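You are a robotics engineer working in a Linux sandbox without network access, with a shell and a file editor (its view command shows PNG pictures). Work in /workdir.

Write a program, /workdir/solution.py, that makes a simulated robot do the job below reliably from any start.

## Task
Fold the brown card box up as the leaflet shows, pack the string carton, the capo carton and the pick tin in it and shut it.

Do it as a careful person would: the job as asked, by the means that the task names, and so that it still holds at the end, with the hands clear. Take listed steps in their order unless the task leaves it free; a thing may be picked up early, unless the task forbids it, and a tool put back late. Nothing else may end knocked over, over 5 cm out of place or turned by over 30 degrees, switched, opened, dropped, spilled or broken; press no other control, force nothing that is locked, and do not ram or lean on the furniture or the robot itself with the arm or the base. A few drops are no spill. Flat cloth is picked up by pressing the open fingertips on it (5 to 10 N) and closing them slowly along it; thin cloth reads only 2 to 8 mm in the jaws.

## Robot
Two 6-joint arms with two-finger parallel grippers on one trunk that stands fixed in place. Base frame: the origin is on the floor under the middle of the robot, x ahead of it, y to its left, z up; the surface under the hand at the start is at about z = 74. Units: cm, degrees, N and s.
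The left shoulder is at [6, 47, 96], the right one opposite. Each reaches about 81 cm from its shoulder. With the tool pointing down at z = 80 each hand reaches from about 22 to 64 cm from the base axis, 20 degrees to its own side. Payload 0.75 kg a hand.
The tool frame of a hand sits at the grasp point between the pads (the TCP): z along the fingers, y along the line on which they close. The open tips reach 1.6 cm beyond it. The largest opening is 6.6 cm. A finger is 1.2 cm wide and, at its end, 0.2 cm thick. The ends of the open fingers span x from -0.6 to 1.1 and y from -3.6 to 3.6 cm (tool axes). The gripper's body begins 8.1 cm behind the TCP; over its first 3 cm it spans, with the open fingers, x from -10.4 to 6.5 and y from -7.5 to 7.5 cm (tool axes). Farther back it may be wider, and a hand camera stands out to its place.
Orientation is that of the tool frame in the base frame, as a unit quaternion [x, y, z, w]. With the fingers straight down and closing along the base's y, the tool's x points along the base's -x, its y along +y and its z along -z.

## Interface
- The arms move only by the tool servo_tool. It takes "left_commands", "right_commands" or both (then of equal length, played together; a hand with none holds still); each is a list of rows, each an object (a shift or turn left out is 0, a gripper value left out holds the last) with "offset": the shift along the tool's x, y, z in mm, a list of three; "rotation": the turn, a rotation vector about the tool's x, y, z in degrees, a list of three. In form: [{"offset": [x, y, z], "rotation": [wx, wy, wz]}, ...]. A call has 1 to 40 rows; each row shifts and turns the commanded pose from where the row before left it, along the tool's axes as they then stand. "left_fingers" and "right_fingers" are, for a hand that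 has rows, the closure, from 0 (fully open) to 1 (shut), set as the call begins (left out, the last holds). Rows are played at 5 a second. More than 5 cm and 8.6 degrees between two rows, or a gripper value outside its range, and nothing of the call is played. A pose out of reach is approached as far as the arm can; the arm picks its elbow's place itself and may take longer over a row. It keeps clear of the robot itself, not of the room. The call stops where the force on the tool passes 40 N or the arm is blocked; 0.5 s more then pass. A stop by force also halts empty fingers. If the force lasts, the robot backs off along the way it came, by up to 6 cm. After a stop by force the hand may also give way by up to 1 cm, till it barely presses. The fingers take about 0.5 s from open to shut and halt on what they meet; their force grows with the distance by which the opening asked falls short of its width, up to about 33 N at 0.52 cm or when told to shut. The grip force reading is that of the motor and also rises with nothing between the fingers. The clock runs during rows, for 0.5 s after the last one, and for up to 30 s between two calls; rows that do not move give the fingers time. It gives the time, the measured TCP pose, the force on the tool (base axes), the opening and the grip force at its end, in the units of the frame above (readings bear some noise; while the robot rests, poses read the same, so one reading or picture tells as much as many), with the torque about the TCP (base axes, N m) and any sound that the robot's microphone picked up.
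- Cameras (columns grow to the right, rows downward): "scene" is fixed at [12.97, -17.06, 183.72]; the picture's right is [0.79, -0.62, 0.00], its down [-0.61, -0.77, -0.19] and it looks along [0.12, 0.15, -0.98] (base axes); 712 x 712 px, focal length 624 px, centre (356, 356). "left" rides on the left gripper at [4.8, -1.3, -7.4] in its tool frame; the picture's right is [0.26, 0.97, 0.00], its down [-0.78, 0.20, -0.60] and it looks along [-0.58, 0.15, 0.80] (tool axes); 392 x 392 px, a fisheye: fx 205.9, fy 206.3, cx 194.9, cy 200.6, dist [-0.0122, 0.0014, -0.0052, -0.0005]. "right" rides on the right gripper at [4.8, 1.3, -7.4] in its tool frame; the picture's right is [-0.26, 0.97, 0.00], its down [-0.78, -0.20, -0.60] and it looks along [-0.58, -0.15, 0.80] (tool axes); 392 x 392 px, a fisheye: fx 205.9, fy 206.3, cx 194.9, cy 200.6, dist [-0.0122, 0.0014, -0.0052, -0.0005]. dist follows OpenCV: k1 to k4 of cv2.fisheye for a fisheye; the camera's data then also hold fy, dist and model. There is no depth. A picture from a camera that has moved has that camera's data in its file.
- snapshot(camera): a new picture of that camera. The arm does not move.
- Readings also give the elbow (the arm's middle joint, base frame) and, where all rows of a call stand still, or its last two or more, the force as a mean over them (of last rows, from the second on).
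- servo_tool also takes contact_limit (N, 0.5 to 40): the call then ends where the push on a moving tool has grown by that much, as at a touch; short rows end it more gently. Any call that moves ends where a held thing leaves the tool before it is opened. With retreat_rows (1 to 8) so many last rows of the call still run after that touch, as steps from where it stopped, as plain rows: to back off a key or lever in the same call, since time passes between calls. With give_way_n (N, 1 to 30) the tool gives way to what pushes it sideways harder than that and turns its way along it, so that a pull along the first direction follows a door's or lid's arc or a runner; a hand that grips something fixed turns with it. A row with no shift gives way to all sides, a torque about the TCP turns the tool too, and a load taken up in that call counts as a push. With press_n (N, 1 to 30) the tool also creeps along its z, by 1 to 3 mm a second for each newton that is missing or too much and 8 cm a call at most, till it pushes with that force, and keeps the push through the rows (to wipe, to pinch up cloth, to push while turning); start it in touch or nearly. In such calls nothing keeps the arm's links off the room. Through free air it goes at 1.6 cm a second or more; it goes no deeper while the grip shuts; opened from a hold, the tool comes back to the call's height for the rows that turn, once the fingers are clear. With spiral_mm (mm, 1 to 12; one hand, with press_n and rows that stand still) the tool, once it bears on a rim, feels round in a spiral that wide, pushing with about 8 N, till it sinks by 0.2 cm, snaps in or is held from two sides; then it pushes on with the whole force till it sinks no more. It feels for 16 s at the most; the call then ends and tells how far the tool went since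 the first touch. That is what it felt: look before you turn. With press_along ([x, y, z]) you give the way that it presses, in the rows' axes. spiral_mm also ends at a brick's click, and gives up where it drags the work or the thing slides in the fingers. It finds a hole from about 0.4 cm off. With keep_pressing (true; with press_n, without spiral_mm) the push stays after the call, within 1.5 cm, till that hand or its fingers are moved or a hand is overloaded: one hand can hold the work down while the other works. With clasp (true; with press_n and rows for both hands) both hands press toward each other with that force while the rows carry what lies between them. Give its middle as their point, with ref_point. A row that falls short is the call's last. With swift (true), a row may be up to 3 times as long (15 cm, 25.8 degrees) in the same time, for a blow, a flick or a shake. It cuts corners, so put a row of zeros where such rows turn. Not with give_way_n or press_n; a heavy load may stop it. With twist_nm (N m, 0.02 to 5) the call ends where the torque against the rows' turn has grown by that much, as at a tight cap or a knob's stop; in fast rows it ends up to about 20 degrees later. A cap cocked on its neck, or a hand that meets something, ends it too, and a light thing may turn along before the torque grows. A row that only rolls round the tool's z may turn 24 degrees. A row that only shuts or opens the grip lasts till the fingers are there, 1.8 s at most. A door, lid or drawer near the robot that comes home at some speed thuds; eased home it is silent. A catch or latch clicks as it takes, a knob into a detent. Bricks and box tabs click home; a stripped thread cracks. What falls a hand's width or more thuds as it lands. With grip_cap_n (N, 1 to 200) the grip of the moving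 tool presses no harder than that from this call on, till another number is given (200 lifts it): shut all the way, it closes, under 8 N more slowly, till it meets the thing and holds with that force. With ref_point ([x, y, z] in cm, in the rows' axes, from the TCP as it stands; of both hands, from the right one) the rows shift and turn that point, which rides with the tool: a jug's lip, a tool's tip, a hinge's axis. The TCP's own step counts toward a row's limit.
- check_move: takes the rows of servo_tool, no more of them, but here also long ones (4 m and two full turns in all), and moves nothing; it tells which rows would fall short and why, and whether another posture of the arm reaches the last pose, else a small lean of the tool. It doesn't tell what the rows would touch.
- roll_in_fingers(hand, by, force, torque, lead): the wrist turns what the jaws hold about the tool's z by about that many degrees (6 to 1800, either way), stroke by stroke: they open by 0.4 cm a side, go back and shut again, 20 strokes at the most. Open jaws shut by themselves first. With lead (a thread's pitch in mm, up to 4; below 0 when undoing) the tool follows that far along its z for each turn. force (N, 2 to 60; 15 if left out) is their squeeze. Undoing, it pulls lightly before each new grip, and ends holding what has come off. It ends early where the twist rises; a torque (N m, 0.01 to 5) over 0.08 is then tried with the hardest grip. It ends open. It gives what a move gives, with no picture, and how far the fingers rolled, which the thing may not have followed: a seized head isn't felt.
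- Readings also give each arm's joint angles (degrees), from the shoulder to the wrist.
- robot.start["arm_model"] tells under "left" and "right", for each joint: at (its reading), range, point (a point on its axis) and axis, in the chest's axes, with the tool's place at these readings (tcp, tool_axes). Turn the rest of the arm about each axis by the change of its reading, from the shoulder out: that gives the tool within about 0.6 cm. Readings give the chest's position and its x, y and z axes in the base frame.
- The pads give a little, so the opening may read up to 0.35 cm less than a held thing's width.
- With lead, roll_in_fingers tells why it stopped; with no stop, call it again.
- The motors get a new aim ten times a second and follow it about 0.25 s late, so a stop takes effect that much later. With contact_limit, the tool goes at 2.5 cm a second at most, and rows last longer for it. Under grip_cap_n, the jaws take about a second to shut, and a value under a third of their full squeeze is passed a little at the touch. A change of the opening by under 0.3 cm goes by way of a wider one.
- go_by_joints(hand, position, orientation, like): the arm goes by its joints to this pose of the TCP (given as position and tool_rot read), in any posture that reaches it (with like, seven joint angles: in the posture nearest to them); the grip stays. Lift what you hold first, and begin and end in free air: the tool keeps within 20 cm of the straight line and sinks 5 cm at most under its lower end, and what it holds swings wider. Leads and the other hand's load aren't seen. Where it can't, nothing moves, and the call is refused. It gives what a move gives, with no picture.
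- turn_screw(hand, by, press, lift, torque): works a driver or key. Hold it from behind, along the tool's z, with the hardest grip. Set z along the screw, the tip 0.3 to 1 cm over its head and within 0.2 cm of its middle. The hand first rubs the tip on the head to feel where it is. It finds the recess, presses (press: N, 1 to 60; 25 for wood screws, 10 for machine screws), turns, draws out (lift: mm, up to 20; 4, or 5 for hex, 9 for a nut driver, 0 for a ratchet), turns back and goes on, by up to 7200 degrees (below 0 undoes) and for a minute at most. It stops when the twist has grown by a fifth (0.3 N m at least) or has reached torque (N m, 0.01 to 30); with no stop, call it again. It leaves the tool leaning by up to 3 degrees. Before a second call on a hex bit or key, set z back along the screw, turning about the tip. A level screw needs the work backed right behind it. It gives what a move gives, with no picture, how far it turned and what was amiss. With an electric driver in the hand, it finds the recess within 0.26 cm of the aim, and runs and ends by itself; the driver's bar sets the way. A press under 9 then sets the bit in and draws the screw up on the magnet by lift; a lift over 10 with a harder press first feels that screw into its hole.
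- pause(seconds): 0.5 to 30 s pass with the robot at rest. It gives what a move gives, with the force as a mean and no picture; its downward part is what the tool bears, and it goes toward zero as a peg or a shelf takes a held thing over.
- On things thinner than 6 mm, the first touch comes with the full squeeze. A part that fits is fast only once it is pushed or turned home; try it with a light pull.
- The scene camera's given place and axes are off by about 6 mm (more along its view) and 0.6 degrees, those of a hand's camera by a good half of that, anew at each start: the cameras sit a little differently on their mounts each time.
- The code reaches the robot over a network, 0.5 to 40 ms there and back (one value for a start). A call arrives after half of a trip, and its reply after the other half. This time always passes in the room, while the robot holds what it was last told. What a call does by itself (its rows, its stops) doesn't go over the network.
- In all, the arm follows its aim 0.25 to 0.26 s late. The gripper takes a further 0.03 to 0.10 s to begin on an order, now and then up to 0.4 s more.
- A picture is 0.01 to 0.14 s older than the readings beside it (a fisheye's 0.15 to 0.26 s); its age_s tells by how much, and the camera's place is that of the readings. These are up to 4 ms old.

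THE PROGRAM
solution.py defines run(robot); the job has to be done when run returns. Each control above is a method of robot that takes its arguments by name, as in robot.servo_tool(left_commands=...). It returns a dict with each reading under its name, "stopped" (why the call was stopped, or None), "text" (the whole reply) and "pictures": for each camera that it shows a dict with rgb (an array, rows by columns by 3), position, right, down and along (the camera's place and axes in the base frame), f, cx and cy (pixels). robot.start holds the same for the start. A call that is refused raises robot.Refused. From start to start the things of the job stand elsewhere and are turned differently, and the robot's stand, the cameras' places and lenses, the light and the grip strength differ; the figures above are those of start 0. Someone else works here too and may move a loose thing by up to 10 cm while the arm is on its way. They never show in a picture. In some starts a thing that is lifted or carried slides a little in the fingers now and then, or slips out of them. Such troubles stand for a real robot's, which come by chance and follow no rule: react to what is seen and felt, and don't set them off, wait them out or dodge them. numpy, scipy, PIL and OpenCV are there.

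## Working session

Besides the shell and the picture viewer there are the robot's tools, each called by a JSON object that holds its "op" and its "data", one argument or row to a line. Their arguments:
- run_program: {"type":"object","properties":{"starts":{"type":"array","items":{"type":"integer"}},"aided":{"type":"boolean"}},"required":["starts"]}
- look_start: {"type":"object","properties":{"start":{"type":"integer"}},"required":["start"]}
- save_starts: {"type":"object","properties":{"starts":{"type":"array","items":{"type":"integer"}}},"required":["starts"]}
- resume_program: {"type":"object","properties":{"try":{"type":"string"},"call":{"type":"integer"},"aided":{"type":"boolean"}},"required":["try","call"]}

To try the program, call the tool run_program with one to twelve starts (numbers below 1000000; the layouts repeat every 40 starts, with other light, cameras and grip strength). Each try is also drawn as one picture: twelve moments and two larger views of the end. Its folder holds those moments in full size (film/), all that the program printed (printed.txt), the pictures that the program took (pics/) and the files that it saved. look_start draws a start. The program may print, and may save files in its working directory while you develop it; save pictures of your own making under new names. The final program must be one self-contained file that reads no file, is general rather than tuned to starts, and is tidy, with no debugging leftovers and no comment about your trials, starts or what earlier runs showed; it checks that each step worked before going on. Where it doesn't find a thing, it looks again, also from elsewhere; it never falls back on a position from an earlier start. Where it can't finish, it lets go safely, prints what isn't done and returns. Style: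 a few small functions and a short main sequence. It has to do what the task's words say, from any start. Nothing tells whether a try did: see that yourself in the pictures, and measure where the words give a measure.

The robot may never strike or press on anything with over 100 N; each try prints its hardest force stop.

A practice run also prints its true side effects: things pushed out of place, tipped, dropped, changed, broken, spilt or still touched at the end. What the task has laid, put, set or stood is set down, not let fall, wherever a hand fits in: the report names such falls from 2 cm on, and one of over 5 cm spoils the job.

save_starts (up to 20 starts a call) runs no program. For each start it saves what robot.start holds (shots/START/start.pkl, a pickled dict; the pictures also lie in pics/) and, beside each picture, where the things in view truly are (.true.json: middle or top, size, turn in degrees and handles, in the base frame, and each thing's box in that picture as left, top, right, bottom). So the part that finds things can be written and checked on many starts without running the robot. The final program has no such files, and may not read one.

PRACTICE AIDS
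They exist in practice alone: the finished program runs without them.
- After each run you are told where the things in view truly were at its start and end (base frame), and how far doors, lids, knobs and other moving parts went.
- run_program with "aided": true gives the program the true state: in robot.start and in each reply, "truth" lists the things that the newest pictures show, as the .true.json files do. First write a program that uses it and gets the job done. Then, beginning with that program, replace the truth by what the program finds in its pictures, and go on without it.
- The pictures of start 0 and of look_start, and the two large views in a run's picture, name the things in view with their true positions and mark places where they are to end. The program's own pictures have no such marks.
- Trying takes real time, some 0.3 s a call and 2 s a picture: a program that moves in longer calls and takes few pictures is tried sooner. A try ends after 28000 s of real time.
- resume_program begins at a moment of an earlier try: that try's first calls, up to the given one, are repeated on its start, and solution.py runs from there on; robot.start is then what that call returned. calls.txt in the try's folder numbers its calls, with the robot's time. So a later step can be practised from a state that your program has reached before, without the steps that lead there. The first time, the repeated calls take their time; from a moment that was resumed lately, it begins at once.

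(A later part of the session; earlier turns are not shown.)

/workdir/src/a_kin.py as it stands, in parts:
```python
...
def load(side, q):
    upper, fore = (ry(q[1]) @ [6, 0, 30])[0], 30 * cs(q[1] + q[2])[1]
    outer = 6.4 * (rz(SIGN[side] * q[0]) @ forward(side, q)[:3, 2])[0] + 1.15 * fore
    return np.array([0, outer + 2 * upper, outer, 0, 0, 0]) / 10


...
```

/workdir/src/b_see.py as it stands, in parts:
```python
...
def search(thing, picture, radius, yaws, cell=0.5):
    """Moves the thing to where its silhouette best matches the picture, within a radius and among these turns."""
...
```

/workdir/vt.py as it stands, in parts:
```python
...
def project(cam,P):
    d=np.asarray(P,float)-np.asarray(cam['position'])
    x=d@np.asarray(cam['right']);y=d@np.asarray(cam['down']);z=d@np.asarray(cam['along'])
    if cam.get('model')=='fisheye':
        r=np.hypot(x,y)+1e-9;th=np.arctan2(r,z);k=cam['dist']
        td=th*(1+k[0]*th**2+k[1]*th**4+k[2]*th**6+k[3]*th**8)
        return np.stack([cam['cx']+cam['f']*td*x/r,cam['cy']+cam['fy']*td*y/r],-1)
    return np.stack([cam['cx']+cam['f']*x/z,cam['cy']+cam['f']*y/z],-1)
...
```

{"op": "run_program", "data": {
  "starts": [82,84,95,98,101,106,108,110,111,113]
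}}

```text
start 82: the program ran to its end; ended at 1235 s after 628 calls; force stops 0; side effects: none; picture: runs/087_start82/film.png
truly, at the start (base frame, cm): brown card box middle [43.7, -1.6, 74.1], turned -170.0 degrees; string carton middle [66.7, -38.9, 74.8], turned 163.0 degrees; brown card box inside top [43.8, -1.7, 74.3], turned -170.0 degrees; capo carton middle [38.4, -46.3, 74.8], turned -89.0 degrees; pick tin middle [47.9, 29.0, 74.8], turned 5.0 degrees; brown card box right lid wing middle [36.7, -25.7, 74.1], turned to 0.0 degrees (shut 90.0, open 0.0); brown card box right front ear middle [29.6, 7.3, 74.1], turned to -0.0 degrees (shut 90.0, open 0.0); brown card box lid flap middle [49.6, -33.5, 74.1], turned to 0.0 degrees (shut 90.0, open 0.0); brown card box front wall middle [41.7, 9.6, 74.1], turned to -0.0 degrees (shut 90.0, open 0.0); brown card box wall top middle [41.2, 12.5, 74.1], turned to -0.0 degrees (shut 90.0, open 0.0); brown card box inner wall middle [40.6, 15.4, 74.1], turned to -0.0 degrees (shut 90.0, open 0.0); brown card box lid middle [47.7, -23.3, 74.1], turned to 0.0 degrees (shut 90.0, open 0.0); brown card box right side middle [31.6, -3.8, 74.1], turned to 0.0 degrees (shut 90.0, open 0.0); brown card box right back ear middle [33.6, -14.9, 74.1], turned to 0.0 degrees (shut 90.0, open 0.0); brown card box left front ear middle [53.8, 11.7, 74.1], turned to -0.0 degrees (shut 90.0, open 0.0); brown card box back wall middle [45.8, -12.7, 74.1], turned to -0.0 degrees (shut 90.0, open 0.0)
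truly, at the end (base frame, cm): brown card box middle [37.2, 3.5, 74.1], turned -176.0 degrees; brown card box inside top [37.2, 3.4, 74.3], turned -176.0 degrees; brown card box wall top middle [36.6, 11.9, 79.5], turned to 78.3 degrees (shut 90.0, open 0.0); brown card box front wall middle [36.6, 12.2, 76.8], turned to 89.6 degrees (shut 90.0, open 0.0); brown card box inner wall middle [36.7, 11.5, 77.0], turned to 100.7 degrees (shut 90.0, open 0.0); brown card box lid flap middle [36.7, 11.0, 76.7], turned to 85.6 degrees (shut 90.0, open 0.0); brown card box right back ear middle [31.1, -5.2, 76.8], turned to 90.1 degrees (shut 90.0, open 0.0); brown card box back wall middle [37.8, -5.2, 76.8], turned to 87.8 degrees (shut 90.0, open 0.0); brown card box lid middle [37.3, 2.8, 79.2], turned to 94.2 degrees (shut 90.0, open 0.0); brown card box right side middle [27.6, 2.9, 76.8], turned to 89.7 degrees (shut 90.0, open 0.0); brown card box right lid wing middle [28.1, 2.5, 77.1], turned to 90.2 degrees (shut 90.0, open 0.0); brown card box left side middle [46.9, 4.2, 76.8], turned to 89.7 degrees (shut 90.0, open 0.0)
truly, parts that move: brown card box right lid wing turns from 90 (shut) to 0 (open) degrees: 0 at the start, 0 to 164.9 on the way, 90.2 at the end; brown card box right front ear turns from 90 (shut) to 0 (open) degrees: -0 at the start, -46.6 to 151.6 on the way, 89.6 at the end; brown card box lid flap turns from 90 (shut) to 0 (open) degrees: 0 at the start, 0 to 124.1 on the way, 85.6 at the end; brown card box front wall turns from 90 (shut) to 0 (open) degrees: -0 at the start, -0.3 to 90.7 on the way, 89.6 at the end; brown card box wall top turns from 90 (shut) to 0 (open) degrees: -0 at the start, -0.3 to 80.7 on the way, 78.3 at the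 end; brown card box inner wall turns from 90 (shut) to 0 (open) degrees: -0 at the start, -0.2 to 125.7 on the way, 100.7 at the end; brown card box lid turns from 90 (shut) to 0 (open) degrees: 0 at the start, -0.3 to 94.3 on the way, 94.2 at the end; brown card box right side turns from 90 (shut) to 0 (open) degrees: 0 at the start, 0 to 151.4 on the way, 89.7 at the end

start 84: the program ran to its end; ended at 1207 s after 628 calls; force stops 0; side effects: none; picture: runs/087_start84/film.png
truly, at the start (base frame, cm): brown card box middle [41.9, 7.6, 74.1], turned 169.0 degrees; string carton middle [50.8, -34.4, 74.8], turned -110.0 degrees; brown card box inside top [41.9, 7.4, 74.3], turned 169.0 degrees; capo carton middle [67.0, -21.2, 74.8], turned -67.0 degrees; pick tin middle [33.1, 35.5, 74.8], turned 122.0 degrees; brown card box lid middle [37.8, -14.2, 74.1], turned to 0.0 degrees (shut 90.0, open 0.0); brown card box right lid wing middle [26.6, -12.4, 74.1], turned to 0.0 degrees (shut 90.0, open 0.0); brown card box right side middle [29.8, 9.9, 74.1], turned to 0.0 degrees (shut 90.0, open 0.0); brown card box right front ear middle [32.0, 21.0, 74.1], turned to -0.0 degrees (shut 90.0, open 0.0); brown card box lid flap middle [35.8, -24.3, 74.1], turned to 0.0 degrees (shut 90.0, open 0.0); brown card box back wall middle [39.8, -3.5, 74.1], turned to -0.0 degrees (shut 90.0, open 0.0); brown card box right back ear middle [27.7, -1.2, 74.1], turned to 0.0 degrees (shut 90.0, open 0.0); brown card box front wall middle [44.1, 18.7, 74.1], turned to -0.0 degrees (shut 90.0, open 0.0); brown card box wall top middle [44.6, 21.6, 74.1], turned to -0.0 degrees (shut 90.0, open 0.0); brown card box left lid wing middle [48.8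, -16.6, 74.1], turned to 0.0 degrees (shut 90.0, open 0.0); brown card box inner wall middle [45.2, 24.5, 74.1], turned to -0.0 degrees (shut 90.0, open 0.0)
truly, at the end (base frame, cm): brown card box middle [38.8, 2.4, 74.1], turned -174.0 degrees; brown card box inside top [38.8, 2.2, 74.3], turned -174.0 degrees; brown card box wall top middle [38.0, 10.7, 79.5], turned to 78.6 degrees (shut 90.0, open 0.0); brown card box front wall middle [37.9, 11.1, 76.8], turned to 89.6 degrees (shut 90.0, open 0.0); brown card box inner wall middle [38.0, 10.4, 77.0], turned to 100.5 degrees (shut 90.0, open 0.0); brown card box lid flap middle [38.0, 9.9, 76.7], turned to 85.9 degrees (shut 90.0, open 0.0); brown card box right back ear middle [32.9, -6.5, 76.8], turned to 90.0 degrees (shut 90.0, open 0.0); brown card box back wall middle [39.6, -6.3, 76.8], turned to 87.8 degrees (shut 90.0, open 0.0); brown card box lid middle [38.8, 1.7, 79.2], turned to 94.0 degrees (shut 90.0, open 0.0); brown card box right side middle [29.1, 1.5, 76.8], turned to 89.7 degrees (shut 90.0, open 0.0); brown card box right lid wing middle [29.7, 1.1, 77.1], turned to 90.6 degrees (shut 90.0, open 0.0); brown card box left side middle [48.4, 3.4, 76.8], turned to 89.7 degrees (shut 90.0, open 0.0); leaflet middle [68.7, 9.6, 87.3], turned -95.0 degrees
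truly, parts that move: brown card box lid turns from 90 (shut) to 0 (open) degrees: 0 at the start, -0.9 to 94.2 on the way, 94 at the end; brown card box right lid wing turns from 90 (shut) to 0 (open) degrees: 0 at the start, 0 to 163.5 on the way, 90.6 at the end; brown card box right side turns from 90 (shut) to 0 (open) degrees: 0 at the start, 0 to 149.4 on the way, 89.7 at the end; brown card box right front ear turns from 90 (shut) to 0 (open) degrees: -0 at the start, -38.8 to 151.3 on the way, 89.6 at the end; brown card box lid flap turns from 90 (shut) to 0 (open) degrees: 0 at the start, 0 to 120.2 on the way, 85.9 at the end; brown card box back wall turns from 90 (shut) to 0 (open) degrees: -0 at the start, -1.6 to 90.5 on the way, 87.8 at the end; brown card box right back ear turns from 90 (shut) to 0 (open) degrees: 0 at the start, -38.8 to 154 on the way, 90 at the end; brown card box front wall turns from 90 (shut) to 0 (open) degrees: -0 at the start, -3.7 to 90.9 on the way, 89.6 at the end

start 95: the program ran to its end; ended at 1168 s after 612 calls; force stops 0; side effects: none; picture: runs/087_start95/film.png
truly, at the start (base frame, cm): brown card box middle [30.8, 11.9, 74.1], turned 175.0 degrees; string carton middle [30.9, -48.1, 74.8], turned 170.0 degrees; brown card box inside top [30.8, 11.7, 74.3], turned 175.0 degrees; capo carton middle [41.5, -27.8, 74.8], turned 50.0 degrees; pick tin middle [33.8, 45.8, 74.8], turned 54.0 degrees; brown card box front wall middle [31.7, 23.1, 74.1], turned to -0.0 degrees (shut 90.0, open 0.0); brown card box left front ear middle [44.0, 22.0, 74.1], turned to -0.0 degrees (shut 90.0, open 0.0); brown card box wall top middle [32.0, 26.1, 74.1], turned to -0.0 degrees (shut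 90.0, open 0.0); brown card box left side middle [43.1, 10.8, 74.1], turned to 0.0 degrees (shut 90.0, open 0.0); brown card box inner wall middle [32.2, 29.1, 74.1], turned to -0.0 degrees (shut 90.0, open 0.0); brown card box lid middle [28.9, -10.2, 74.1], turned to 0.0 degrees (shut 90.0, open 0.0); brown card box back wall middle [29.8, 0.6, 74.1], turned to -0.0 degrees (shut 90.0, open 0.0); brown card box right front ear middle [19.5, 24.1, 74.1], turned to -0.0 degrees (shut 90.0, open 0.0); brown card box right lid wing middle [17.7, -9.6, 74.1], turned to 0.0 degrees (shut 90.0, open 0.0); brown card box right side middle [18.5, 12.9, 74.1], turned to 0.0 degrees (shut 90.0, open 0.0); brown card box left back ear middle [42.1, -0.4, 74.1], turned to 0.0 degrees (shut 90.0, open 0.0)
truly, at the end (base frame, cm): brown card box middle [37.7, 1.9, 74.1], turned -175.0 degrees; brown card box inside top [37.7, 1.7, 74.3], turned -175.0 degrees; brown card box wall top middle [37.0, 10.2, 79.5], turned to 78.0 degrees (shut 90.0, open 0.0); brown card box front wall middle [36.9, 10.6, 76.8], turned to 89.6 degrees (shut 90.0, open 0.0); brown card box inner wall middle [37.0, 9.8, 77.0], turned to 101.1 degrees (shut 90.0, open 0.0); brown card box lid flap middle [37.0, 9.4, 77.0], turned to 86.6 degrees (shut 90.0, open 0.0); brown card box right back ear middle [31.8, -7.0, 76.8], turned to 90.3 degrees (shut 90.0, open 0.0); brown card box back wall middle [38.5, -6.8, 76.8], turned to 87.7 degrees (shut 90.0, open 0.0); brown card box lid middle [37.8, 1.2, 79.3], turned to 93.2 degrees (shut 90.0, open 0.0); brown card box right lid wing middle [28.6, 0.7, 77.2], turned to 89.8 degrees (shut 90.0, open 0.0); brown card box right side middle [28.1, 1.0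, 76.8], turned to 89.6 degrees (shut 90.0, open 0.0); brown card box left side middle [47.4, 2.8, 76.8], turned to 89.6 degrees (shut 90.0, open 0.0); leaflet middle [64.1, -3.6, 87.3], turned -86.0 degrees
truly, parts that move: brown card box front wall turns from 90 (shut) to 0 (open) degrees: -0 at the start, -1.1 to 90.6 on the way, 89.6 at the end; brown card box left front ear turns from 90 (shut) to 0 (open) degrees: -0 at the start, -28.8 to 148.4 on the way, 89.6 at the end; brown card box wall top turns from 90 (shut) to 0 (open) degrees: -0 at the start, -0.6 to 80.5 on the way, 78 at the end; brown card box left side turns from 90 (shut) to 0 (open) degrees: 0 at the start, 0 to 147.2 on the way, 89.6 at the end; brown card box inner wall turns from 90 (shut) to 0 (open) degrees: -0 at the start, -0 to 126.7 on the way, 101.1 at the end; brown card box lid turns from 90 (shut) to 0 (open) degrees: 0 at the start, -0.2 to 93.2 on the way, 93.2 at the end; brown card box back wall turns from 90 (shut) to 0 (open) degrees: -0 at the start, -1.8 to 90.5 on the way, 87.7 at the end; brown card box right front ear turns from 90 (shut) to 0 (open) degrees: -0 at the start, -46.4 to 152 on the way, 89.6 at the end

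start 98: the program ran to its end; ended at 1126 s after 584 calls; force stops 0; side effects: none; picture: runs/087_start98/film.png
truly, at the start (base frame, cm): brown card box middle [28.3, 1.9, 74.1], turned -177.0 degrees; string carton middle [27.0, -51.3, 74.8], turned -141.0 degrees; brown card box inside top [28.3, 1.7, 74.3], turned -177.0 degrees; capo carton middle [48.4, -31.4, 74.8], turned 41.0 degrees; pick tin middle [35.8, 31.8, 74.8], turned 112.0 degrees; brown card box front wall middle [27.7, 13.2, 74.1], turned to -0.0 degrees (shut 90.0, open 0.0); brown card box left front ear middle [40.0, 13.7, 74.1], turned to -0.0 degrees (shut 90.0, open 0.0); brown card box left side middle [40.6, 2.5, 74.1], turned to 0.0 degrees (shut 90.0, open 0.0); brown card box wall top middle [27.5, 16.2, 74.1], turned to -0.0 degrees (shut 90.0, open 0.0); brown card box lid flap middle [30.0, -30.6, 74.1], turned to 0.0 degrees (shut 90.0, open 0.0); brown card box inner wall middle [27.4, 19.1, 74.1], turned to -0.0 degrees (shut 90.0, open 0.0); brown card box left lid wing middle [40.7, -20.0, 74.1], turned to 0.0 degrees (shut 90.0, open 0.0); brown card box back wall middle [28.9, -9.4, 74.1], turned to -0.0 degrees (shut 90.0, open 0.0); brown card box left back ear middle [41.2, -8.7, 74.1], turned to 0.0 degrees (shut 90.0, open 0.0); brown card box right front ear middle [15.4, 12.5, 74.1], turned to -0.0 degrees (shut 90.0, open 0.0); brown card box right side middle [16.0, 1.2, 74.1], turned to 0.0 degrees (shut 90.0, open 0.0)
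truly, at the end (base frame, cm): brown card box middle [37.1, 2.8, 74.1], turned -171.0 degrees; brown card box inside top [37.2, 2.6, 74.3], turned -171.0 degrees; brown card box wall top middle [35.9, 11.0, 79.5], turned to 79.1 degrees (shut 90.0, open 0.0); brown card box front wall middle [35.8, 11.4, 76.8], turned to 89.6 degrees (shut 90.0, open 0.0); brown card box inner wall middle [35.9, 10.7, 77.0], turned to 100.0 degrees (shut 90.0, open 0.0); brown card box lid flap middle [36.0, 10.2, 76.8], turned to 86.1 degrees (shut 90.0, open 0.0); brown card box right back ear middle [31.7, -6.5, 76.8], turned to 89.5 degrees (shut 90.0, open 0.0); brown card box back wall middle [38.5, -5.9, 76.8], turned to 87.7 degrees (shut 90.0, open 0.0); brown card box lid middle [37.3, 2.1, 79.2], turned to 93.7 degrees (shut 90.0, open 0.0); brown card box right lid wing middle [28.1, 1.0, 77.2], turned to 89.9 degrees (shut 90.0, open 0.0); brown card box right side middle [27.6, 1.3, 76.8], turned to 89.6 degrees (shut 90.0, open 0.0); brown card box left side middle [46.7, 4.2, 76.8], turned to 89.6 degrees (shut 90.0, open 0.0)
truly, parts that move: brown card box front wall turns from 90 (shut) to 0 (open) degrees: -0 at the start, -1.1 to 90.9 on the way, 89.6 at the end; brown card box left front ear turns from 90 (shut) to 0 (open) degrees: -0 at the start, -29.3 to 152 on the way, 89.6 at the end; brown card box left side turns from 90 (shut) to 0 (open) degrees: 0 at the start, 0 to 147.3 on the way, 89.6 at the end; brown card box wall top turns from 90 (shut) to 0 (open) degrees: -0 at the start, -0.9 to 81.3 on the way, 79.1 at the end; brown card box lid flap turns from 90 (shut) to 0 (open) degrees: 0 at the start, 0 to 119.3 on the way, 86.1 at the end;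 brown card box inner wall turns from 90 (shut) to 0 (open) degrees: -0 at the start, -0.2 to 125.9 on the way, 100 at the end; brown card box left lid wing turns from 90 (shut) to 0 (open) degrees: 0 at the start, 0 to 160.6 on the way, 94.6 at the end; brown card box back wall turns from 90 (shut) to 0 (open) degrees: -0 at the start, -1.7 to 90.5 on the way, 87.7 at the end

start 101: the program ran to its end; ended at 1148 s after 585 calls; force stops 0; side effects: none; picture: runs/087_start101/film.png
truly, at the start (base frame, cm): brown card box middle [40.1, 16.6, 74.1], turned 164.0 degrees; string carton middle [37.9, -32.8, 74.8], turned -96.0 degrees; brown card box inside top [40.0, 16.4, 74.3], turned 164.0 degrees; capo carton middle [52.4, -17.4, 74.8], turned -3.0 degrees; pick tin middle [42.3, 43.7, 74.8], turned 119.0 degrees; brown card box front wall middle [43.2, 27.4, 74.1], turned to -0.0 degrees (shut 90.0, open 0.0); brown card box wall top middle [44.1, 30.3, 74.1], turned to -0.0 degrees (shut 90.0, open 0.0); brown card box inner wall middle [44.9, 33.1, 74.1], turned to -0.0 degrees (shut 90.0, open 0.0); brown card box right front ear middle [31.4, 30.8, 74.1], turned to -0.0 degrees (shut 90.0, open 0.0); brown card box right side middle [28.2, 20.0, 74.1], turned to 0.0 degrees (shut 90.0, open 0.0); brown card box left front ear middle [55.0, 23.9, 74.1], turned to -0.0 degrees (shut 90.0, open 0.0); brown card box left side middle [51.9, 13.1, 74.1], turned to 0.0 degrees (shut 90.0, open 0.0); brown card box back wall middle [36.9, 5.7, 74.1], turned to -0.0 degrees (shut 90.0, open 0.0); brown card box lid middle [33.8, -4.7, 74.1], turned to 0.0 degrees (shut 90.0, open 0.0); brown card box right lid wing middle [22.9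, -1.8, 74.1], turned to 0.0 degrees (shut 90.0, open 0.0); brown card box lid flap middle [30.9, -14.6, 74.1], turned to 0.0 degrees (shut 90.0, open 0.0)
truly, at the end (base frame, cm): brown card box inside top [38.1, 1.2, 74.3], turned -175.0 degrees; brown card box wall top middle [37.4, 9.6, 79.5], turned to 78.4 degrees (shut 90.0, open 0.0); brown card box right back ear middle [32.1, -7.5, 76.8], turned to 89.8 degrees (shut 90.0, open 0.0); brown card box front wall middle [37.4, 10.0, 76.8], turned to 89.6 degrees (shut 90.0, open 0.0); brown card box inner wall middle [37.4, 9.3, 77.0], turned to 100.7 degrees (shut 90.0, open 0.0); brown card box lid flap middle [37.5, 8.8, 76.9], turned to 86.3 degrees (shut 90.0, open 0.0); brown card box back wall middle [38.9, -7.4, 76.8], turned to 87.7 degrees (shut 90.0, open 0.0); brown card box lid middle [38.2, 0.6, 79.3], turned to 93.6 degrees (shut 90.0, open 0.0); brown card box right lid wing middle [29.0, 0.1, 77.2], turned to 90.1 degrees (shut 90.0, open 0.0); brown card box right side middle [28.5, 0.5, 76.8], turned to 89.7 degrees (shut 90.0, open 0.0); brown card box left side middle [47.7, 2.1, 76.8], turned to 89.7 degrees (shut 90.0, open 0.0)
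truly, parts that move: brown card box front wall turns from 90 (shut) to 0 (open) degrees: -0 at the start, -0.2 to 91 on the way, 89.6 at the end; brown card box wall top turns from 90 (shut) to 0 (open) degrees: -0 at the start, -0.9 to 80.5 on the way, 78.4 at the end; brown card box inner wall turns from 90 (shut) to 0 (open) degrees: -0 at the start, -0.2 to 125.8 on the way, 100.7 at the end; brown card box right front ear turns from 90 (shut) to 0 (open) degrees: -0 at the start, -49.9 to 152.3 on the way, 89.6 at the end; brown card box right side turns from 90 (shut) to 0 (open) degrees: 0 at the start, 0 to 152.3 on the way, 89.7 at the end; brown card box left front ear turns from 90 (shut) to 0 (open) degrees: -0 at the start, -27.9 to 151.6 on the way, 89.6 at the end; brown card box left side turns from 90 (shut) to 0 (open) degrees: 0 at the start, 0 to 146.8 on the way, 89.7 at the end; brown card box back wall turns from 90 (shut) to 0 (open) degrees: -0 at the start, -1.9 to 90.5 on the way, 87.7 at the end

start 106: the program ran to its end; ended at 1134 s after 599 calls; force stops 0; side effects: none; picture: runs/087_start106/film.png
truly, at the start (base frame, cm): brown card box middle [30.3, -6.3, 74.1], turned -156.0 degrees; string carton middle [23.2, -53.2, 74.8], turned 131.0 degrees; brown card box inside top [30.3, -6.5, 74.3], turned -156.0 degrees; capo carton middle [28.8, -42.9, 74.8], turned 178.0 degrees; pick tin middle [36.5, 20.4, 74.8], turned -72.0 degrees; brown card box front wall middle [25.6, 4.0, 74.1], turned to -0.0 degrees (shut 90.0, open 0.0); brown card box wall top middle [24.4, 6.7, 74.1], turned to -0.0 degrees (shut 90.0, open 0.0); brown card box inner wall middle [23.2, 9.4, 74.1], turned to -0.0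 degrees (shut 90.0, open 0.0); brown card box left front ear middle [36.9, 9.0, 74.1], turned to -0.0 degrees (shut 90.0, open 0.0); brown card box left side middle [41.5, -1.3, 74.1], turned to 0.0 degrees (shut 90.0, open 0.0); brown card box right side middle [19.0, -11.4, 74.1], turned to 0.0 degrees (shut 90.0, open 0.0); brown card box back wall middle [34.9, -16.7, 74.1], turned to -0.0 degrees (shut 90.0, open 0.0); brown card box left back ear middle [46.1, -11.6, 74.1], turned to 0.0 degrees (shut 90.0, open 0.0); brown card box right back ear middle [23.6, -21.6, 74.1], turned to 0.0 degrees (shut 90.0, open 0.0); brown card box right lid wing middle [29.2, -31.4, 74.1], turned to 0.0 degrees (shut 90.0, open 0.0); brown card box lid flap middle [43.5, -36.0, 74.1], turned to 0.0 degrees (shut 90.0, open 0.0)
truly, at the end (base frame, cm): brown card box middle [38.0, 3.0, 74.1], turned -172.0 degrees; brown card box inside top [38.0, 2.8, 74.3], turned -172.0 degrees; brown card box wall top middle [36.9, 11.3, 79.5], turned to 78.7 degrees (shut 90.0, open 0.0); brown card box front wall middle [36.8, 11.6, 76.8], turned to 89.6 degrees (shut 90.0, open 0.0); brown card box inner wall middle [36.9, 10.9, 77.0], turned to 100.3 degrees (shut 90.0, open 0.0); brown card box lid flap middle [37.0, 10.5, 76.7], turned to 85.6 degrees (shut 90.0, open 0.0); brown card box right back ear middle [32.5, -6.1, 76.8], turned to 90.0 degrees (shut 90.0, open 0.0); brown card box back wall middle [39.2, -5.7, 76.8], turned to 87.8 degrees (shut 90.0, open 0.0); brown card box lid middle [38.1, 2.3, 79.2], turned to 94.2 degrees (shut 90.0, open 0.0); brown card box right side middle [28.4, 1.7, 76.8], turned to 89.7 degrees (shut 90.0, open 0.0); brown card box right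 lid wing middle [29.0, 1.3, 77.1], turned to 90.4 degrees (shut 90.0, open 0.0); brown card box left side middle [47.6, 4.3, 76.8], turned to 89.7 degrees (shut 90.0, open 0.0); leaflet middle [69.1, -12.0, 87.3], turned -97.0 degrees
truly, parts that move: brown card box front wall turns from 90 (shut) to 0 (open) degrees: -0 at the start, -1.7 to 91.5 on the way, 89.6 at the end; brown card box wall top turns from 90 (shut) to 0 (open) degrees: -0 at the start, -0.4 to 81.1 on the way, 78.7 at the end; brown card box inner wall turns from 90 (shut) to 0 (open) degrees: -0 at the start, -0 to 126 on the way, 100.3 at the end; brown card box left front ear turns from 90 (shut) to 0 (open) degrees: -0 at the start, -25.6 to 151.7 on the way, 89.6 at the end; brown card box left side turns from 90 (shut) to 0 (open) degrees: 0 at the start, 0 to 145.6 on the way, 89.7 at the end; brown card box right side turns from 90 (shut) to 0 (open) degrees: 0 at the start, 0 to 148.6 on the way, 89.7 at the end; brown card box back wall turns from 90 (shut) to 0 (open) degrees: -0 at the start, -1.7 to 90.5 on the way, 87.8 at the end; brown card box left back ear turns from 90 (shut) to 0 (open) degrees: 0 at the start, -25.6 to 153.3 on the way, 89.9 at the end

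start 108: the program ran to its end; ended at 1173 s after 609 calls; force stops 0; side effects: none; picture: runs/087_start108/film.png
truly, at the start (base frame, cm): brown card box middle [37.8, 8.9, 74.1], turned 143.0 degrees; string carton middle [46.0, -31.4, 74.8], turned -127.0 degrees; brown card box inside top [37.7, 8.8, 74.3], turned 143.0 degrees; capo carton middle [50.9, -19.6, 74.8], turned -134.0 degrees; pick tin middle [39.6, 38.3, 74.8], turned 106.0 degrees; brown card box left lid wing middle [33.4, -15.8, 74.1], turned to 0.0 degrees (shut 90.0, open 0.0); brown card box front wall middle [44.6, 18.0, 74.1], turned to -0.0 degrees (shut 90.0, open 0.0); brown card box right front ear middle [34.7, 25.3, 74.1], turned to -0.0 degrees (shut 90.0, open 0.0); brown card box wall top middle [46.3, 20.4, 74.1], turned to -0.0 degrees (shut 90.0, open 0.0); brown card box right side middle [27.9, 16.3, 74.1], turned to 0.0 degrees (shut 90.0, open 0.0); brown card box left back ear middle [40.9, -7.5, 74.1], turned to 0.0 degrees (shut 90.0, open 0.0); brown card box inner wall middle [48.1, 22.7, 74.1], turned to -0.0 degrees (shut 90.0, open 0.0); brown card box lid middle [24.6, -8.8, 74.1], turned to 0.0 degrees (shut 90.0, open 0.0); brown card box left front ear middle [54.4, 10.6, 74.1], turned to -0.0 degrees (shut 90.0, open 0.0); brown card box lid flap middle [18.4, -17.1, 74.1], turned to 0.0 degrees (shut 90.0, open 0.0); brown card box back wall middle [31.0, -0.2, 74.1], turned to -0.0 degrees (shut 90.0, open 0.0)
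truly, at the end (base frame, cm): brown card box middle [37.1, 3.0, 74.1], turned -173.0 degrees; brown card box inside top [37.1, 2.9, 74.3], turned -173.0 degrees; brown card box wall top middle [36.0, 11.3, 79.5], turned to 79.1 degrees (shut 90.0, open 0.0); brown card box front wall middle [36.0, 11.6, 76.8], turned to 89.6 degrees (shut 90.0, open 0.0); brown card box inner wall middle [36.1, 10.9, 77.0], turned to 100.0 degrees (shut 90.0, open 0.0); brown card box lid flap middle [36.1, 10.5, 76.8], turned to 86.2 degrees (shut 90.0, open 0.0); brown card box right back ear middle [31.4, -6.1, 76.8], turned to 89.7 degrees (shut 90.0, open 0.0); brown card box back wall middle [38.2, -5.7, 76.8], turned to 87.7 degrees (shut 90.0, open 0.0); brown card box lid middle [37.2, 2.3, 79.2], turned to 93.7 degrees (shut 90.0, open 0.0); brown card box right lid wing middle [28.0, 1.4, 77.2], turned to 89.8 degrees (shut 90.0, open 0.0); brown card box right side middle [27.5, 1.8, 76.8], turned to 89.7 degrees (shut 90.0, open 0.0); brown card box left side middle [46.7, 4.3, 76.8], turned to 89.7 degrees (shut 90.0, open 0.0)
truly, parts that move: brown card box left lid wing turns from 90 (shut) to 0 (open) degrees: 0 at the start, 0 to 161.8 on the way, 94.2 at the end; brown card box front wall turns from 90 (shut) to 0 (open) degrees: -0 at the start, -2.3 to 90.9 on the way, 89.6 at the end; brown card box right front ear turns from 90 (shut) to 0 (open) degrees: -0 at the start, -55.8 to 151.9 on the way, 89.6 at the end; brown card box wall top turns from 90 (shut) to 0 (open) degrees: -0 at the start, -0.2 to 81.5 on the way, 79.1 at the end; brown card box right side turns from 90 (shut) to 0 (open) degrees: 0 at the start, 0 to 154.1 on the way, 89.7 at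 the end; brown card box left back ear turns from 90 (shut) to 0 (open) degrees: 0 at the start, -27.7 to 151.2 on the way, 89.5 at the end; brown card box inner wall turns from 90 (shut) to 0 (open) degrees: -0 at the start, -0.2 to 126 on the way, 100 at the end; brown card box lid turns from 90 (shut) to 0 (open) degrees: 0 at the start, -0.6 to 94 on the way, 93.7 at the end

start 110: the program ran to its end; ended at 1278 s after 655 calls; force stops 1, the hardest at 40 N; side effects: none; picture: runs/087_start110/film.png
truly, at the start (base frame, cm): brown card box middle [31.6, 2.0, 74.1], turned 174.0 degrees; string carton middle [30.4, -41.1, 74.8], turned 41.0 degrees; brown card box inside top [31.6, 1.8, 74.3], turned 174.0 degrees; capo carton middle [46.0, -41.9, 74.8], turned 105.0 degrees; pick tin middle [25.0, 30.9, 74.8], turned -95.0 degrees; brown card box front wall middle [32.7, 13.3, 74.1], turned to -0.0 degrees (shut 90.0, open 0.0); brown card box wall top middle [33.0, 16.2, 74.1], turned to -0.0 degrees (shut 90.0, open 0.0); brown card box left side middle [43.8, 0.7, 74.1], turned to 0.0 degrees (shut 90.0, open 0.0); brown card box left front ear middle [45.0, 11.9, 74.1], turned to -0.0 degrees (shut 90.0, open 0.0); brown card box left lid wing middle [40.5, -21.5, 74.1], turned to 0.0 degrees (shut 90.0, open 0.0); brown card box inner wall middle [33.4, 19.1, 74.1], turned to -0.0 degrees (shut 90.0, open 0.0); brown card box lid flap middle [28.2, -30.3, 74.1], turned to 0.0 degrees (shut 90.0, open 0.0); brown card box right side middle [19.3, 3.3, 74.1], turned to 0.0 degrees (shut 90.0, open 0.0); brown card box back wall middle [30.4, -9.3, 74.1], turned to -0.0 degrees (shut 90.0, open 0.0); brown card box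 right front ear middle [20.5, 14.4, 74.1], turned to -0.0 degrees (shut 90.0, open 0.0); brown card box lid middle [29.3, -20.0, 74.1], turned to 0.0 degrees (shut 90.0, open 0.0)
truly, at the end (base frame, cm): brown card box middle [38.5, 1.3, 74.1], turned -174.0 degrees; brown card box inside top [38.5, 1.1, 74.3], turned -174.0 degrees; brown card box wall top middle [37.6, 9.6, 79.5], turned to 78.7 degrees (shut 90.0, open 0.0); brown card box front wall middle [37.5, 9.9, 76.8], turned to 89.6 degrees (shut 90.0, open 0.0); brown card box right back ear middle [32.6, -7.7, 76.8], turned to 89.8 degrees (shut 90.0, open 0.0); brown card box inner wall middle [37.6, 9.2, 77.0], turned to 100.3 degrees (shut 90.0, open 0.0); brown card box lid flap middle [37.7, 8.8, 76.8], turned to 86.1 degrees (shut 90.0, open 0.0); brown card box back wall middle [39.4, -7.4, 76.8], turned to 87.7 degrees (shut 90.0, open 0.0); brown card box lid middle [38.5, 0.6, 79.2], turned to 93.7 degrees (shut 90.0, open 0.0); brown card box right lid wing middle [29.4, -0.1, 77.2], turned to 91.2 degrees (shut 90.0, open 0.0); brown card box right side middle [28.8, 0.3, 76.8], turned to 89.7 degrees (shut 90.0, open 0.0); brown card box left side middle [48.1, 2.3, 76.8], turned to 89.7 degrees (shut 90.0, open 0.0); leaflet middle [64.6, -12.3, 87.3], turned -88.0 degrees
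truly, parts that move: brown card box front wall turns from 90 (shut) to 0 (open) degrees: -0 at the start, -0.3 to 90.7 on the way, 89.6 at the end; brown card box wall top turns from 90 (shut) to 0 (open) degrees: -0 at the start, -0.3 to 81.4 on the way, 78.7 at the end; brown card box left side turns from 90 (shut) to 0 (open) degrees: 0 at the start, 0 to 147.4 on the way, 89.7 at the end; brown card box left front ear turns from 90 (shut) to 0 (open) degrees: -0 at the start, -29.7 to 150.4 on the way, 89.6 at the end; brown card box left lid wing turns from 90 (shut) to 0 (open) degrees: 0 at the start, 0 to 165.7 on the way, 94.4 at the end; brown card box inner wall turns from 90 (shut) to 0 (open) degrees: -0 at the start, -0.1 to 125.6 on the way, 100.3 at the end; brown card box lid flap turns from 90 (shut) to 0 (open) degrees: 0 at the start, 0 to 125.1 on the way, 86.1 at the end; brown card box right side turns from 90 (shut) to 0 (open) degrees: 0 at the start, 0 to 149.6 on the way, 89.7 at the end

start 111: the program ran to its end; ended at 1194 s after 608 calls; force stops 1, the hardest at 40 N; side effects: none; picture: runs/087_start111/film.png
truly, at the start (base frame, cm): brown card box middle [36.9, 18.9, 74.1], turned -161.0 degrees; string carton middle [37.1, -27.7, 74.8], turned 122.0 degrees; brown card box inside top [37.0, 18.8, 74.3], turned -161.0 degrees; capo carton middle [55.6, -34.3, 74.8], turned -76.0 degrees; pick tin middle [48.2, 48.0, 74.8], turned 33.0 degrees; brown card box right lid wing middle [33.8, -6.0, 74.1], turned to 0.0 degrees (shut 90.0, open 0.0); brown card box front wall middle [33.2, 29.6, 74.1], turned to -0.0 degrees (shut 90.0, open 0.0); brown card box wall top middle [32.2, 32.4, 74.1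], turned to -0.0 degrees (shut 90.0, open 0.0); brown card box left side middle [48.6, 23.0, 74.1], turned to 0.0 degrees (shut 90.0, open 0.0); brown card box right side middle [25.3, 14.8, 74.1], turned to 0.0 degrees (shut 90.0, open 0.0); brown card box inner wall middle [31.2, 35.2, 74.1], turned to -0.0 degrees (shut 90.0, open 0.0); brown card box back wall middle [40.7, 8.2, 74.1], turned to -0.0 degrees (shut 90.0, open 0.0); brown card box left front ear middle [44.8, 33.6, 74.1], turned to -0.0 degrees (shut 90.0, open 0.0); brown card box right front ear middle [21.6, 25.5, 74.1], turned to -0.0 degrees (shut 90.0, open 0.0); brown card box lid flap middle [47.7, -11.7, 74.1], turned to 0.0 degrees (shut 90.0, open 0.0); brown card box lid middle [44.3, -2.0, 74.1], turned to 0.0 degrees (shut 90.0, open 0.0)
truly, at the end (base frame, cm): brown card box middle [37.8, 2.0, 74.1], turned -174.0 degrees; brown card box inside top [37.8, 1.8, 74.3], turned -174.0 degrees; brown card box wall top middle [36.9, 10.3, 79.5], turned to 78.4 degrees (shut 90.0, open 0.0); brown card box front wall middle [36.8, 10.6, 76.8], turned to 89.6 degrees (shut 90.0, open 0.0); brown card box inner wall middle [36.9, 9.9, 77.0], turned to 100.7 degrees (shut 90.0, open 0.0); brown card box lid flap middle [37.0, 9.5, 76.7], turned to 85.9 degrees (shut 90.0, open 0.0); brown card box right back ear middle [32.0, -7.0, 76.8], turned to 90.5 degrees (shut 90.0, open 0.0); brown card box back wall middle [38.7, -6.7, 76.8], turned to 87.8 degrees (shut 90.0, open 0.0); brown card box lid middle [37.8, 1.3, 79.2], turned to 94.0 degrees (shut 90.0, open 0.0); brown card box right side middle [28.2, 1.0, 76.8], turned to 89.7 degrees (shut 90.0, open 0.0); brown card box right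 lid wing middle [28.7, 0.6, 77.1], turned to 90.2 degrees (shut 90.0, open 0.0); brown card box left side middle [47.4, 3.1, 76.8], turned to 89.7 degrees (shut 90.0, open 0.0)
truly, parts that move: brown card box right lid wing turns from 90 (shut) to 0 (open) degrees: 0 at the start, 0 to 161.4 on the way, 90.2 at the end; brown card box front wall turns from 90 (shut) to 0 (open) degrees: -0 at the start, -2.3 to 90.9 on the way, 89.6 at the end; brown card box wall top turns from 90 (shut) to 0 (open) degrees: -0 at the start, -0.6 to 80.5 on the way, 78.4 at the end; brown card box left side turns from 90 (shut) to 0 (open) degrees: 0 at the start, 0 to 146.8 on the way, 89.7 at the end; brown card box right side turns from 90 (shut) to 0 (open) degrees: 0 at the start, 0 to 151.9 on the way, 89.7 at the end; brown card box inner wall turns from 90 (shut) to 0 (open) degrees: -0 at the start, -0.1 to 125.8 on the way, 100.7 at the end; brown card box back wall turns from 90 (shut) to 0 (open) degrees: -0 at the start, -1.8 to 90.5 on the way, 87.8 at the end; brown card box left front ear turns from 90 (shut) to 0 (open) degrees: -0 at the start, -27.9 to 148.1 on the way, 89.6 at the end

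start 113: the program ran to its end; ended at 1266 s after 674 calls; force stops 0; side effects: none; picture: runs/087_start113/film.png
truly, at the start (base frame, cm): brown card box middle [42.9, 5.6, 74.1], turned 142.0 degrees; string carton middle [42.5, -31.8, 74.8], turned 144.0 degrees; brown card box inside top [42.8, 5.5, 74.3], turned 142.0 degrees; capo carton middle [33.1, -39.9, 74.8], turned -98.0 degrees; pick tin middle [51.2, 41.5, 74.8], turned -78.0 degrees; brown card box right side middle [33.2, 13.3, 74.1], turned to 0.0 degrees (shut 90.0, open 0.0); brown card box left lid wing middle [37.7, -19.0, 74.1], turned to 0.0 degrees (shut 90.0, open 0.0); brown card box right back ear middle [26.2, 4.5, 74.1], turned to 0.0 degrees (shut 90.0, open 0.0); brown card box left back ear middle [45.5, -10.8, 74.1], turned to 0.0 degrees (shut 90.0, open 0.0); brown card box right front ear middle [40.2, 22.1, 74.1], turned to -0.0 degrees (shut 90.0, open 0.0); brown card box back wall middle [35.8, -3.2, 74.1], turned to -0.0 degrees (shut 90.0, open 0.0); brown card box lid middle [29.1, -11.7, 74.1], turned to 0.0 degrees (shut 90.0, open 0.0); brown card box front wall middle [49.9, 14.5, 74.1], turned to -0.0 degrees (shut 90.0, open 0.0); brown card box wall top middle [51.8, 16.9, 74.1], turned to -0.0 degrees (shut 90.0, open 0.0); brown card box lid flap middle [22.7, -19.8, 74.1], turned to 0.0 degrees (shut 90.0, open 0.0); brown card box right lid wing middle [20.1, -4.9, 74.1], turned to 0.0 degrees (shut 90.0, open 0.0)
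truly, at the end (base frame, cm): brown card box middle [38.5, 1.7, 74.1], turned -172.0 degrees; brown card box inside top [38.5, 1.6, 74.3], turned -172.0 degrees; brown card box wall top middle [37.4, 10.0, 79.5], turned to 78.3 degrees (shut 90.0, open 0.0); brown card box front wall middle [37.4, 10.3, 76.8], turned to 89.6 degrees (shut 90.0, open 0.0); brown card box inner wall middle [37.5, 9.6, 77.0], turned to 100.8 degrees (shut 90.0, open 0.0); brown card box right back ear middle [33.0, -7.4, 76.8], turned to 89.5 degrees (shut 90.0, open 0.0); brown card box lid flap middle [37.5, 9.2, 76.7], turned to 85.6 degrees (shut 90.0, open 0.0); brown card box back wall middle [39.7, -7.0, 76.8], turned to 87.7 degrees (shut 90.0, open 0.0); brown card box lid middle [38.6, 1.0, 79.2], turned to 94.2 degrees (shut 90.0, open 0.0); brown card box right lid wing middle [29.4, 0.1, 77.1], turned to 89.2 degrees (shut 90.0, open 0.0); brown card box right side middle [28.9, 0.5, 76.8], turned to 89.7 degrees (shut 90.0, open 0.0); brown card box left side middle [48.1, 3.0, 76.8], turned to 89.7 degrees (shut 90.0, open 0.0)
truly, parts that move: brown card box right side turns from 90 (shut) to 0 (open) degrees: 0 at the start, 0 to 152.8 on the way, 89.7 at the end; brown card box left lid wing turns from 90 (shut) to 0 (open) degrees: 0 at the start, 0 to 159.2 on the way, 94 at the end; brown card box right back ear turns from 90 (shut) to 0 (open) degrees: 0 at the start, -51.6 to 155.7 on the way, 89.5 at the end; brown card box left back ear turns from 90 (shut) to 0 (open) degrees: 0 at the start, -28.2 to 154.3 on the way, 89.5 at the end; brown card box right front ear turns from 90 (shut) to 0 (open) degrees: -0 at the start, -51.6 to 151.8 on the way, 89.6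 at the end; brown card box back wall turns from 90 (shut) to 0 (open) degrees: -0 at the start, -1.9 to 90.6 on the way, 87.7 at the end; brown card box lid turns from 90 (shut) to 0 (open) degrees: 0 at the start, -0.1 to 94.6 on the way, 94.2 at the end; brown card box front wall turns from 90 (shut) to 0 (open) degrees: -0 at the start, -0.3 to 90.7 on the way, 89.6 at the end
```

```bash
cd /workdir; wc -c runs/087*/printed.txt | tail -11; ls runs/087_start82 runs/087_start82/film; ls runs/087_start82/pics | tail -30; tail -5 runs/087_start82/calls.txt | cut -c1-200; cat sheet.py; df -h . | tail -1
```

```text
0 runs/087_start101/printed.txt
0 runs/087_start106/printed.txt
0 runs/087_start108/printed.txt
0 runs/087_start110/printed.txt
0 runs/087_start111/printed.txt
0 runs/087_start113/printed.txt
0 runs/087_start82/printed.txt
0 runs/087_start84/printed.txt
0 runs/087_start95/printed.txt
0 runs/087_start98/printed.txt
0 total
runs/087_start82:
calls.txt
film
film.png
pics
printed.txt
solution.py

runs/087_start82/film:
00_0s.png
01_139s.png
02_263s.png
03_482s.png
04_718s.png
05_812s.png
06_888s.png
07_1026s.png
08_1081s.png
09_1168s.png
10_1191s.png
11_1235s.png
603_right.json
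603_right.png
611_scene.json
611_scene.png
612_left.json
612_left.png
614_scene.json
614_scene.png
615_left.json
615_left.png
621_scene.json
621_scene.png
622_left.json
622_left.png
632_scene.json
632_scene.png
633_left.json
633_left.png
635_scene.json
635_scene.png
636_left.json
636_left.png
643_scene.json
643_scene.png
644_left.json
644_left.png
660_scene.json
660_scene.png
661_left.json
661_left.png
624 1227.0 s servo_tool
625 1228.6 s servo_tool
626 1234.4 s servo_tool
627 1234.4 s snapshot
628 1234.5 s snapshot
import sys,glob,cv2,numpy as np,os
# usage: sheet.py [run] pattern cols crop(x0,y0,x1,y1 or -) scale
run,pat,cols,crop,sc=sys.argv[1:6]
if run=='-': run=sorted(glob.glob('runs/*'))[-1]
else: run=glob.glob(f'runs/{run}*')[0]
fs=[f for f in sorted(glob.glob(f'{run}/{pat}.png')) if '/000_' not in f]
if len(sys.argv)>6: fs=eval('fs'+sys.argv[6])
ims=[]
for f in fs:
    im=cv2.imread(f)
    if crop!='-' and im.shape[0]>400: x0,y0,x1,y1=map(int,crop.split(','));im=im[y0:y1,x0:x1]
    im=cv2.resize(im,None,fx=float(sc),fy=float(sc),interpolation=cv2.INTER_AREA if float(sc)<1 else cv2.INTER_CUBIC)
    if ims and im.shape!=ims[0].shape:
        k=min(ims[0].shape[0]/im.shape[0],ims[0].shape[1]/im.shape[1]);t=cv2.resize(im,None,fx=k,fy=k)[:ims[0].shape[0],:ims[0].shape[1]];im=np.zeros_like(ims[0]);im[:t.shape[0],:t.shape[1]]=t
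    cv2.putText(im,os.path.basename(f)[:-4],(4,16),0,0.55,(0,255,255),2);ims.append(im)
c=int(cols)
while len(ims)%c: ims.append(np.zeros_like(ims[0]))
cv2.imwrite('v/a.png',np.vstack([np.hstack(ims[i:i+c]) for i in range(0,len(ims),c)]))
/dev/vda        252G  2.7G   79G   4% /
```

View /workdir/runs/087_start82/film.png

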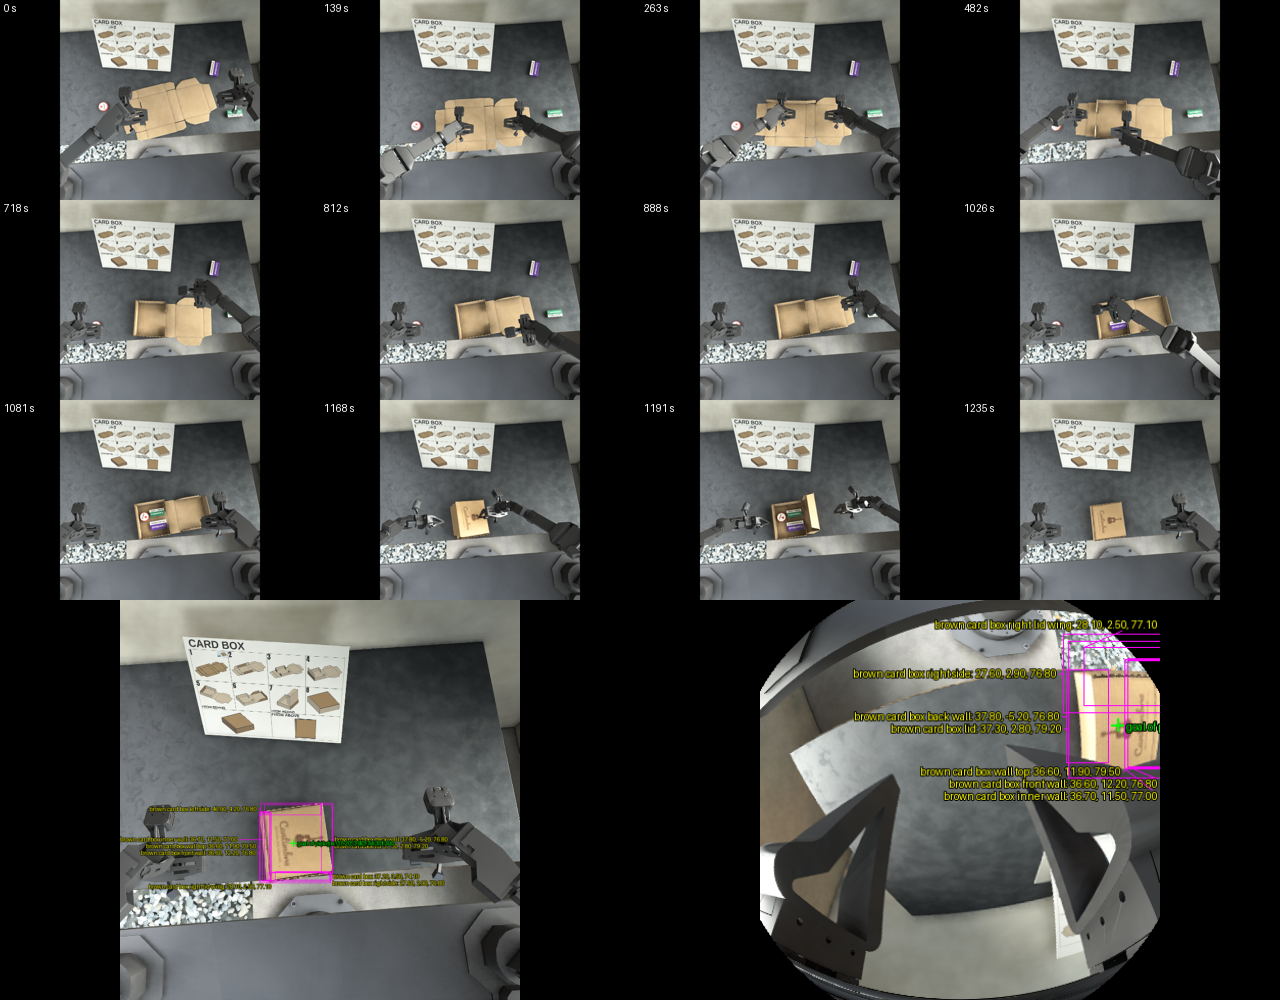

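```bash
cd /workdir && cat > ends.py <<'E'
# ends.py RUN: for each try the scene picture before the lid is raised and the last one, cropped round the box
import sys,glob,json,cv2,numpy as np,re
tiles=[]
for d in sorted(glob.glob(f'runs/{sys.argv[1]}*'),key=lambda d:int(d.split('start')[1])):
    fs=sorted(glob.glob(d+'/pics/*_scene.png'),key=lambda f:int(re.search(r'(\d+)_scene',f)[1]))
    pair=[]
    for f in (fs[-7],fs[-1]):
        c=json.load(open(f[:-4]+'.json'));v=np.array([38,1,76])-c['position'];z=v@c['along']
        u,w=int(c['cx']+c['f']*(v@c['right'])/z),int(c['cy']+c['f']*(v@c['down'])/z);r=int(19*c['f']/z)
        im=cv2.copyMakeBorder(cv2.imread(f),r,r,r,r,0)[w:w+2*r,u:u+2*r];im=cv2.resize(im,(200,200),interpolation=cv2.INTER_AREA)
        cv2.putText(im,d.split('start')[1]+' '+f.split('/')[-1][:-10],(3,14),0,0.5,(0,255,255),1);pair.append(im)
    tiles.append(np.hstack(pair))
    print(d,[int(re.search(r'(\d+)_scene',f)[1]) for f in fs[-12:]])
while len(tiles)%3: tiles.append(0*tiles[0])
cv2.imwrite('v/a.png',np.vstack([np.hstack(tiles[i:i+3]) for i in range(0,len(tiles),3)]))
E
python3 ends.py 087; cut -d' ' -f4- runs/087_start110/calls.txt | sort | uniq -c
```

```text
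runs/087_start82 [578, 582, 585, 591, 602, 611, 614, 621, 632, 635, 643, 660]
runs/087_start84 [575, 585, 594, 598, 602, 605, 610, 622, 631, 634, 642, 660]
runs/087_start95 [564, 573, 583, 587, 591, 594, 599, 609, 618, 621, 627, 644]
runs/087_start98 [535, 544, 555, 559, 563, 566, 571, 581, 590, 593, 601, 618]
runs/087_start101 [531, 540, 551, 555, 559, 562, 568, 579, 588, 591, 599, 619]
runs/087_start106 [544, 555, 565, 569, 573, 576, 581, 592, 601, 604, 612, 630]
runs/087_start108 [560, 568, 577, 581, 585, 588, 593, 604, 613, 616, 624, 641]
runs/087_start110 [593, 609, 619, 623, 627, 630, 636, 647, 656, 659, 667, 687]
runs/087_start111 [557, 569, 578, 582, 586, 589, 594, 606, 615, 618, 626, 644]
runs/087_start113 [618, 628, 639, 643, 647, 650, 656, 667, 676, 679, 687, 707]
      5 go_by_joints
    491 servo_tool
    159 snapshot
```

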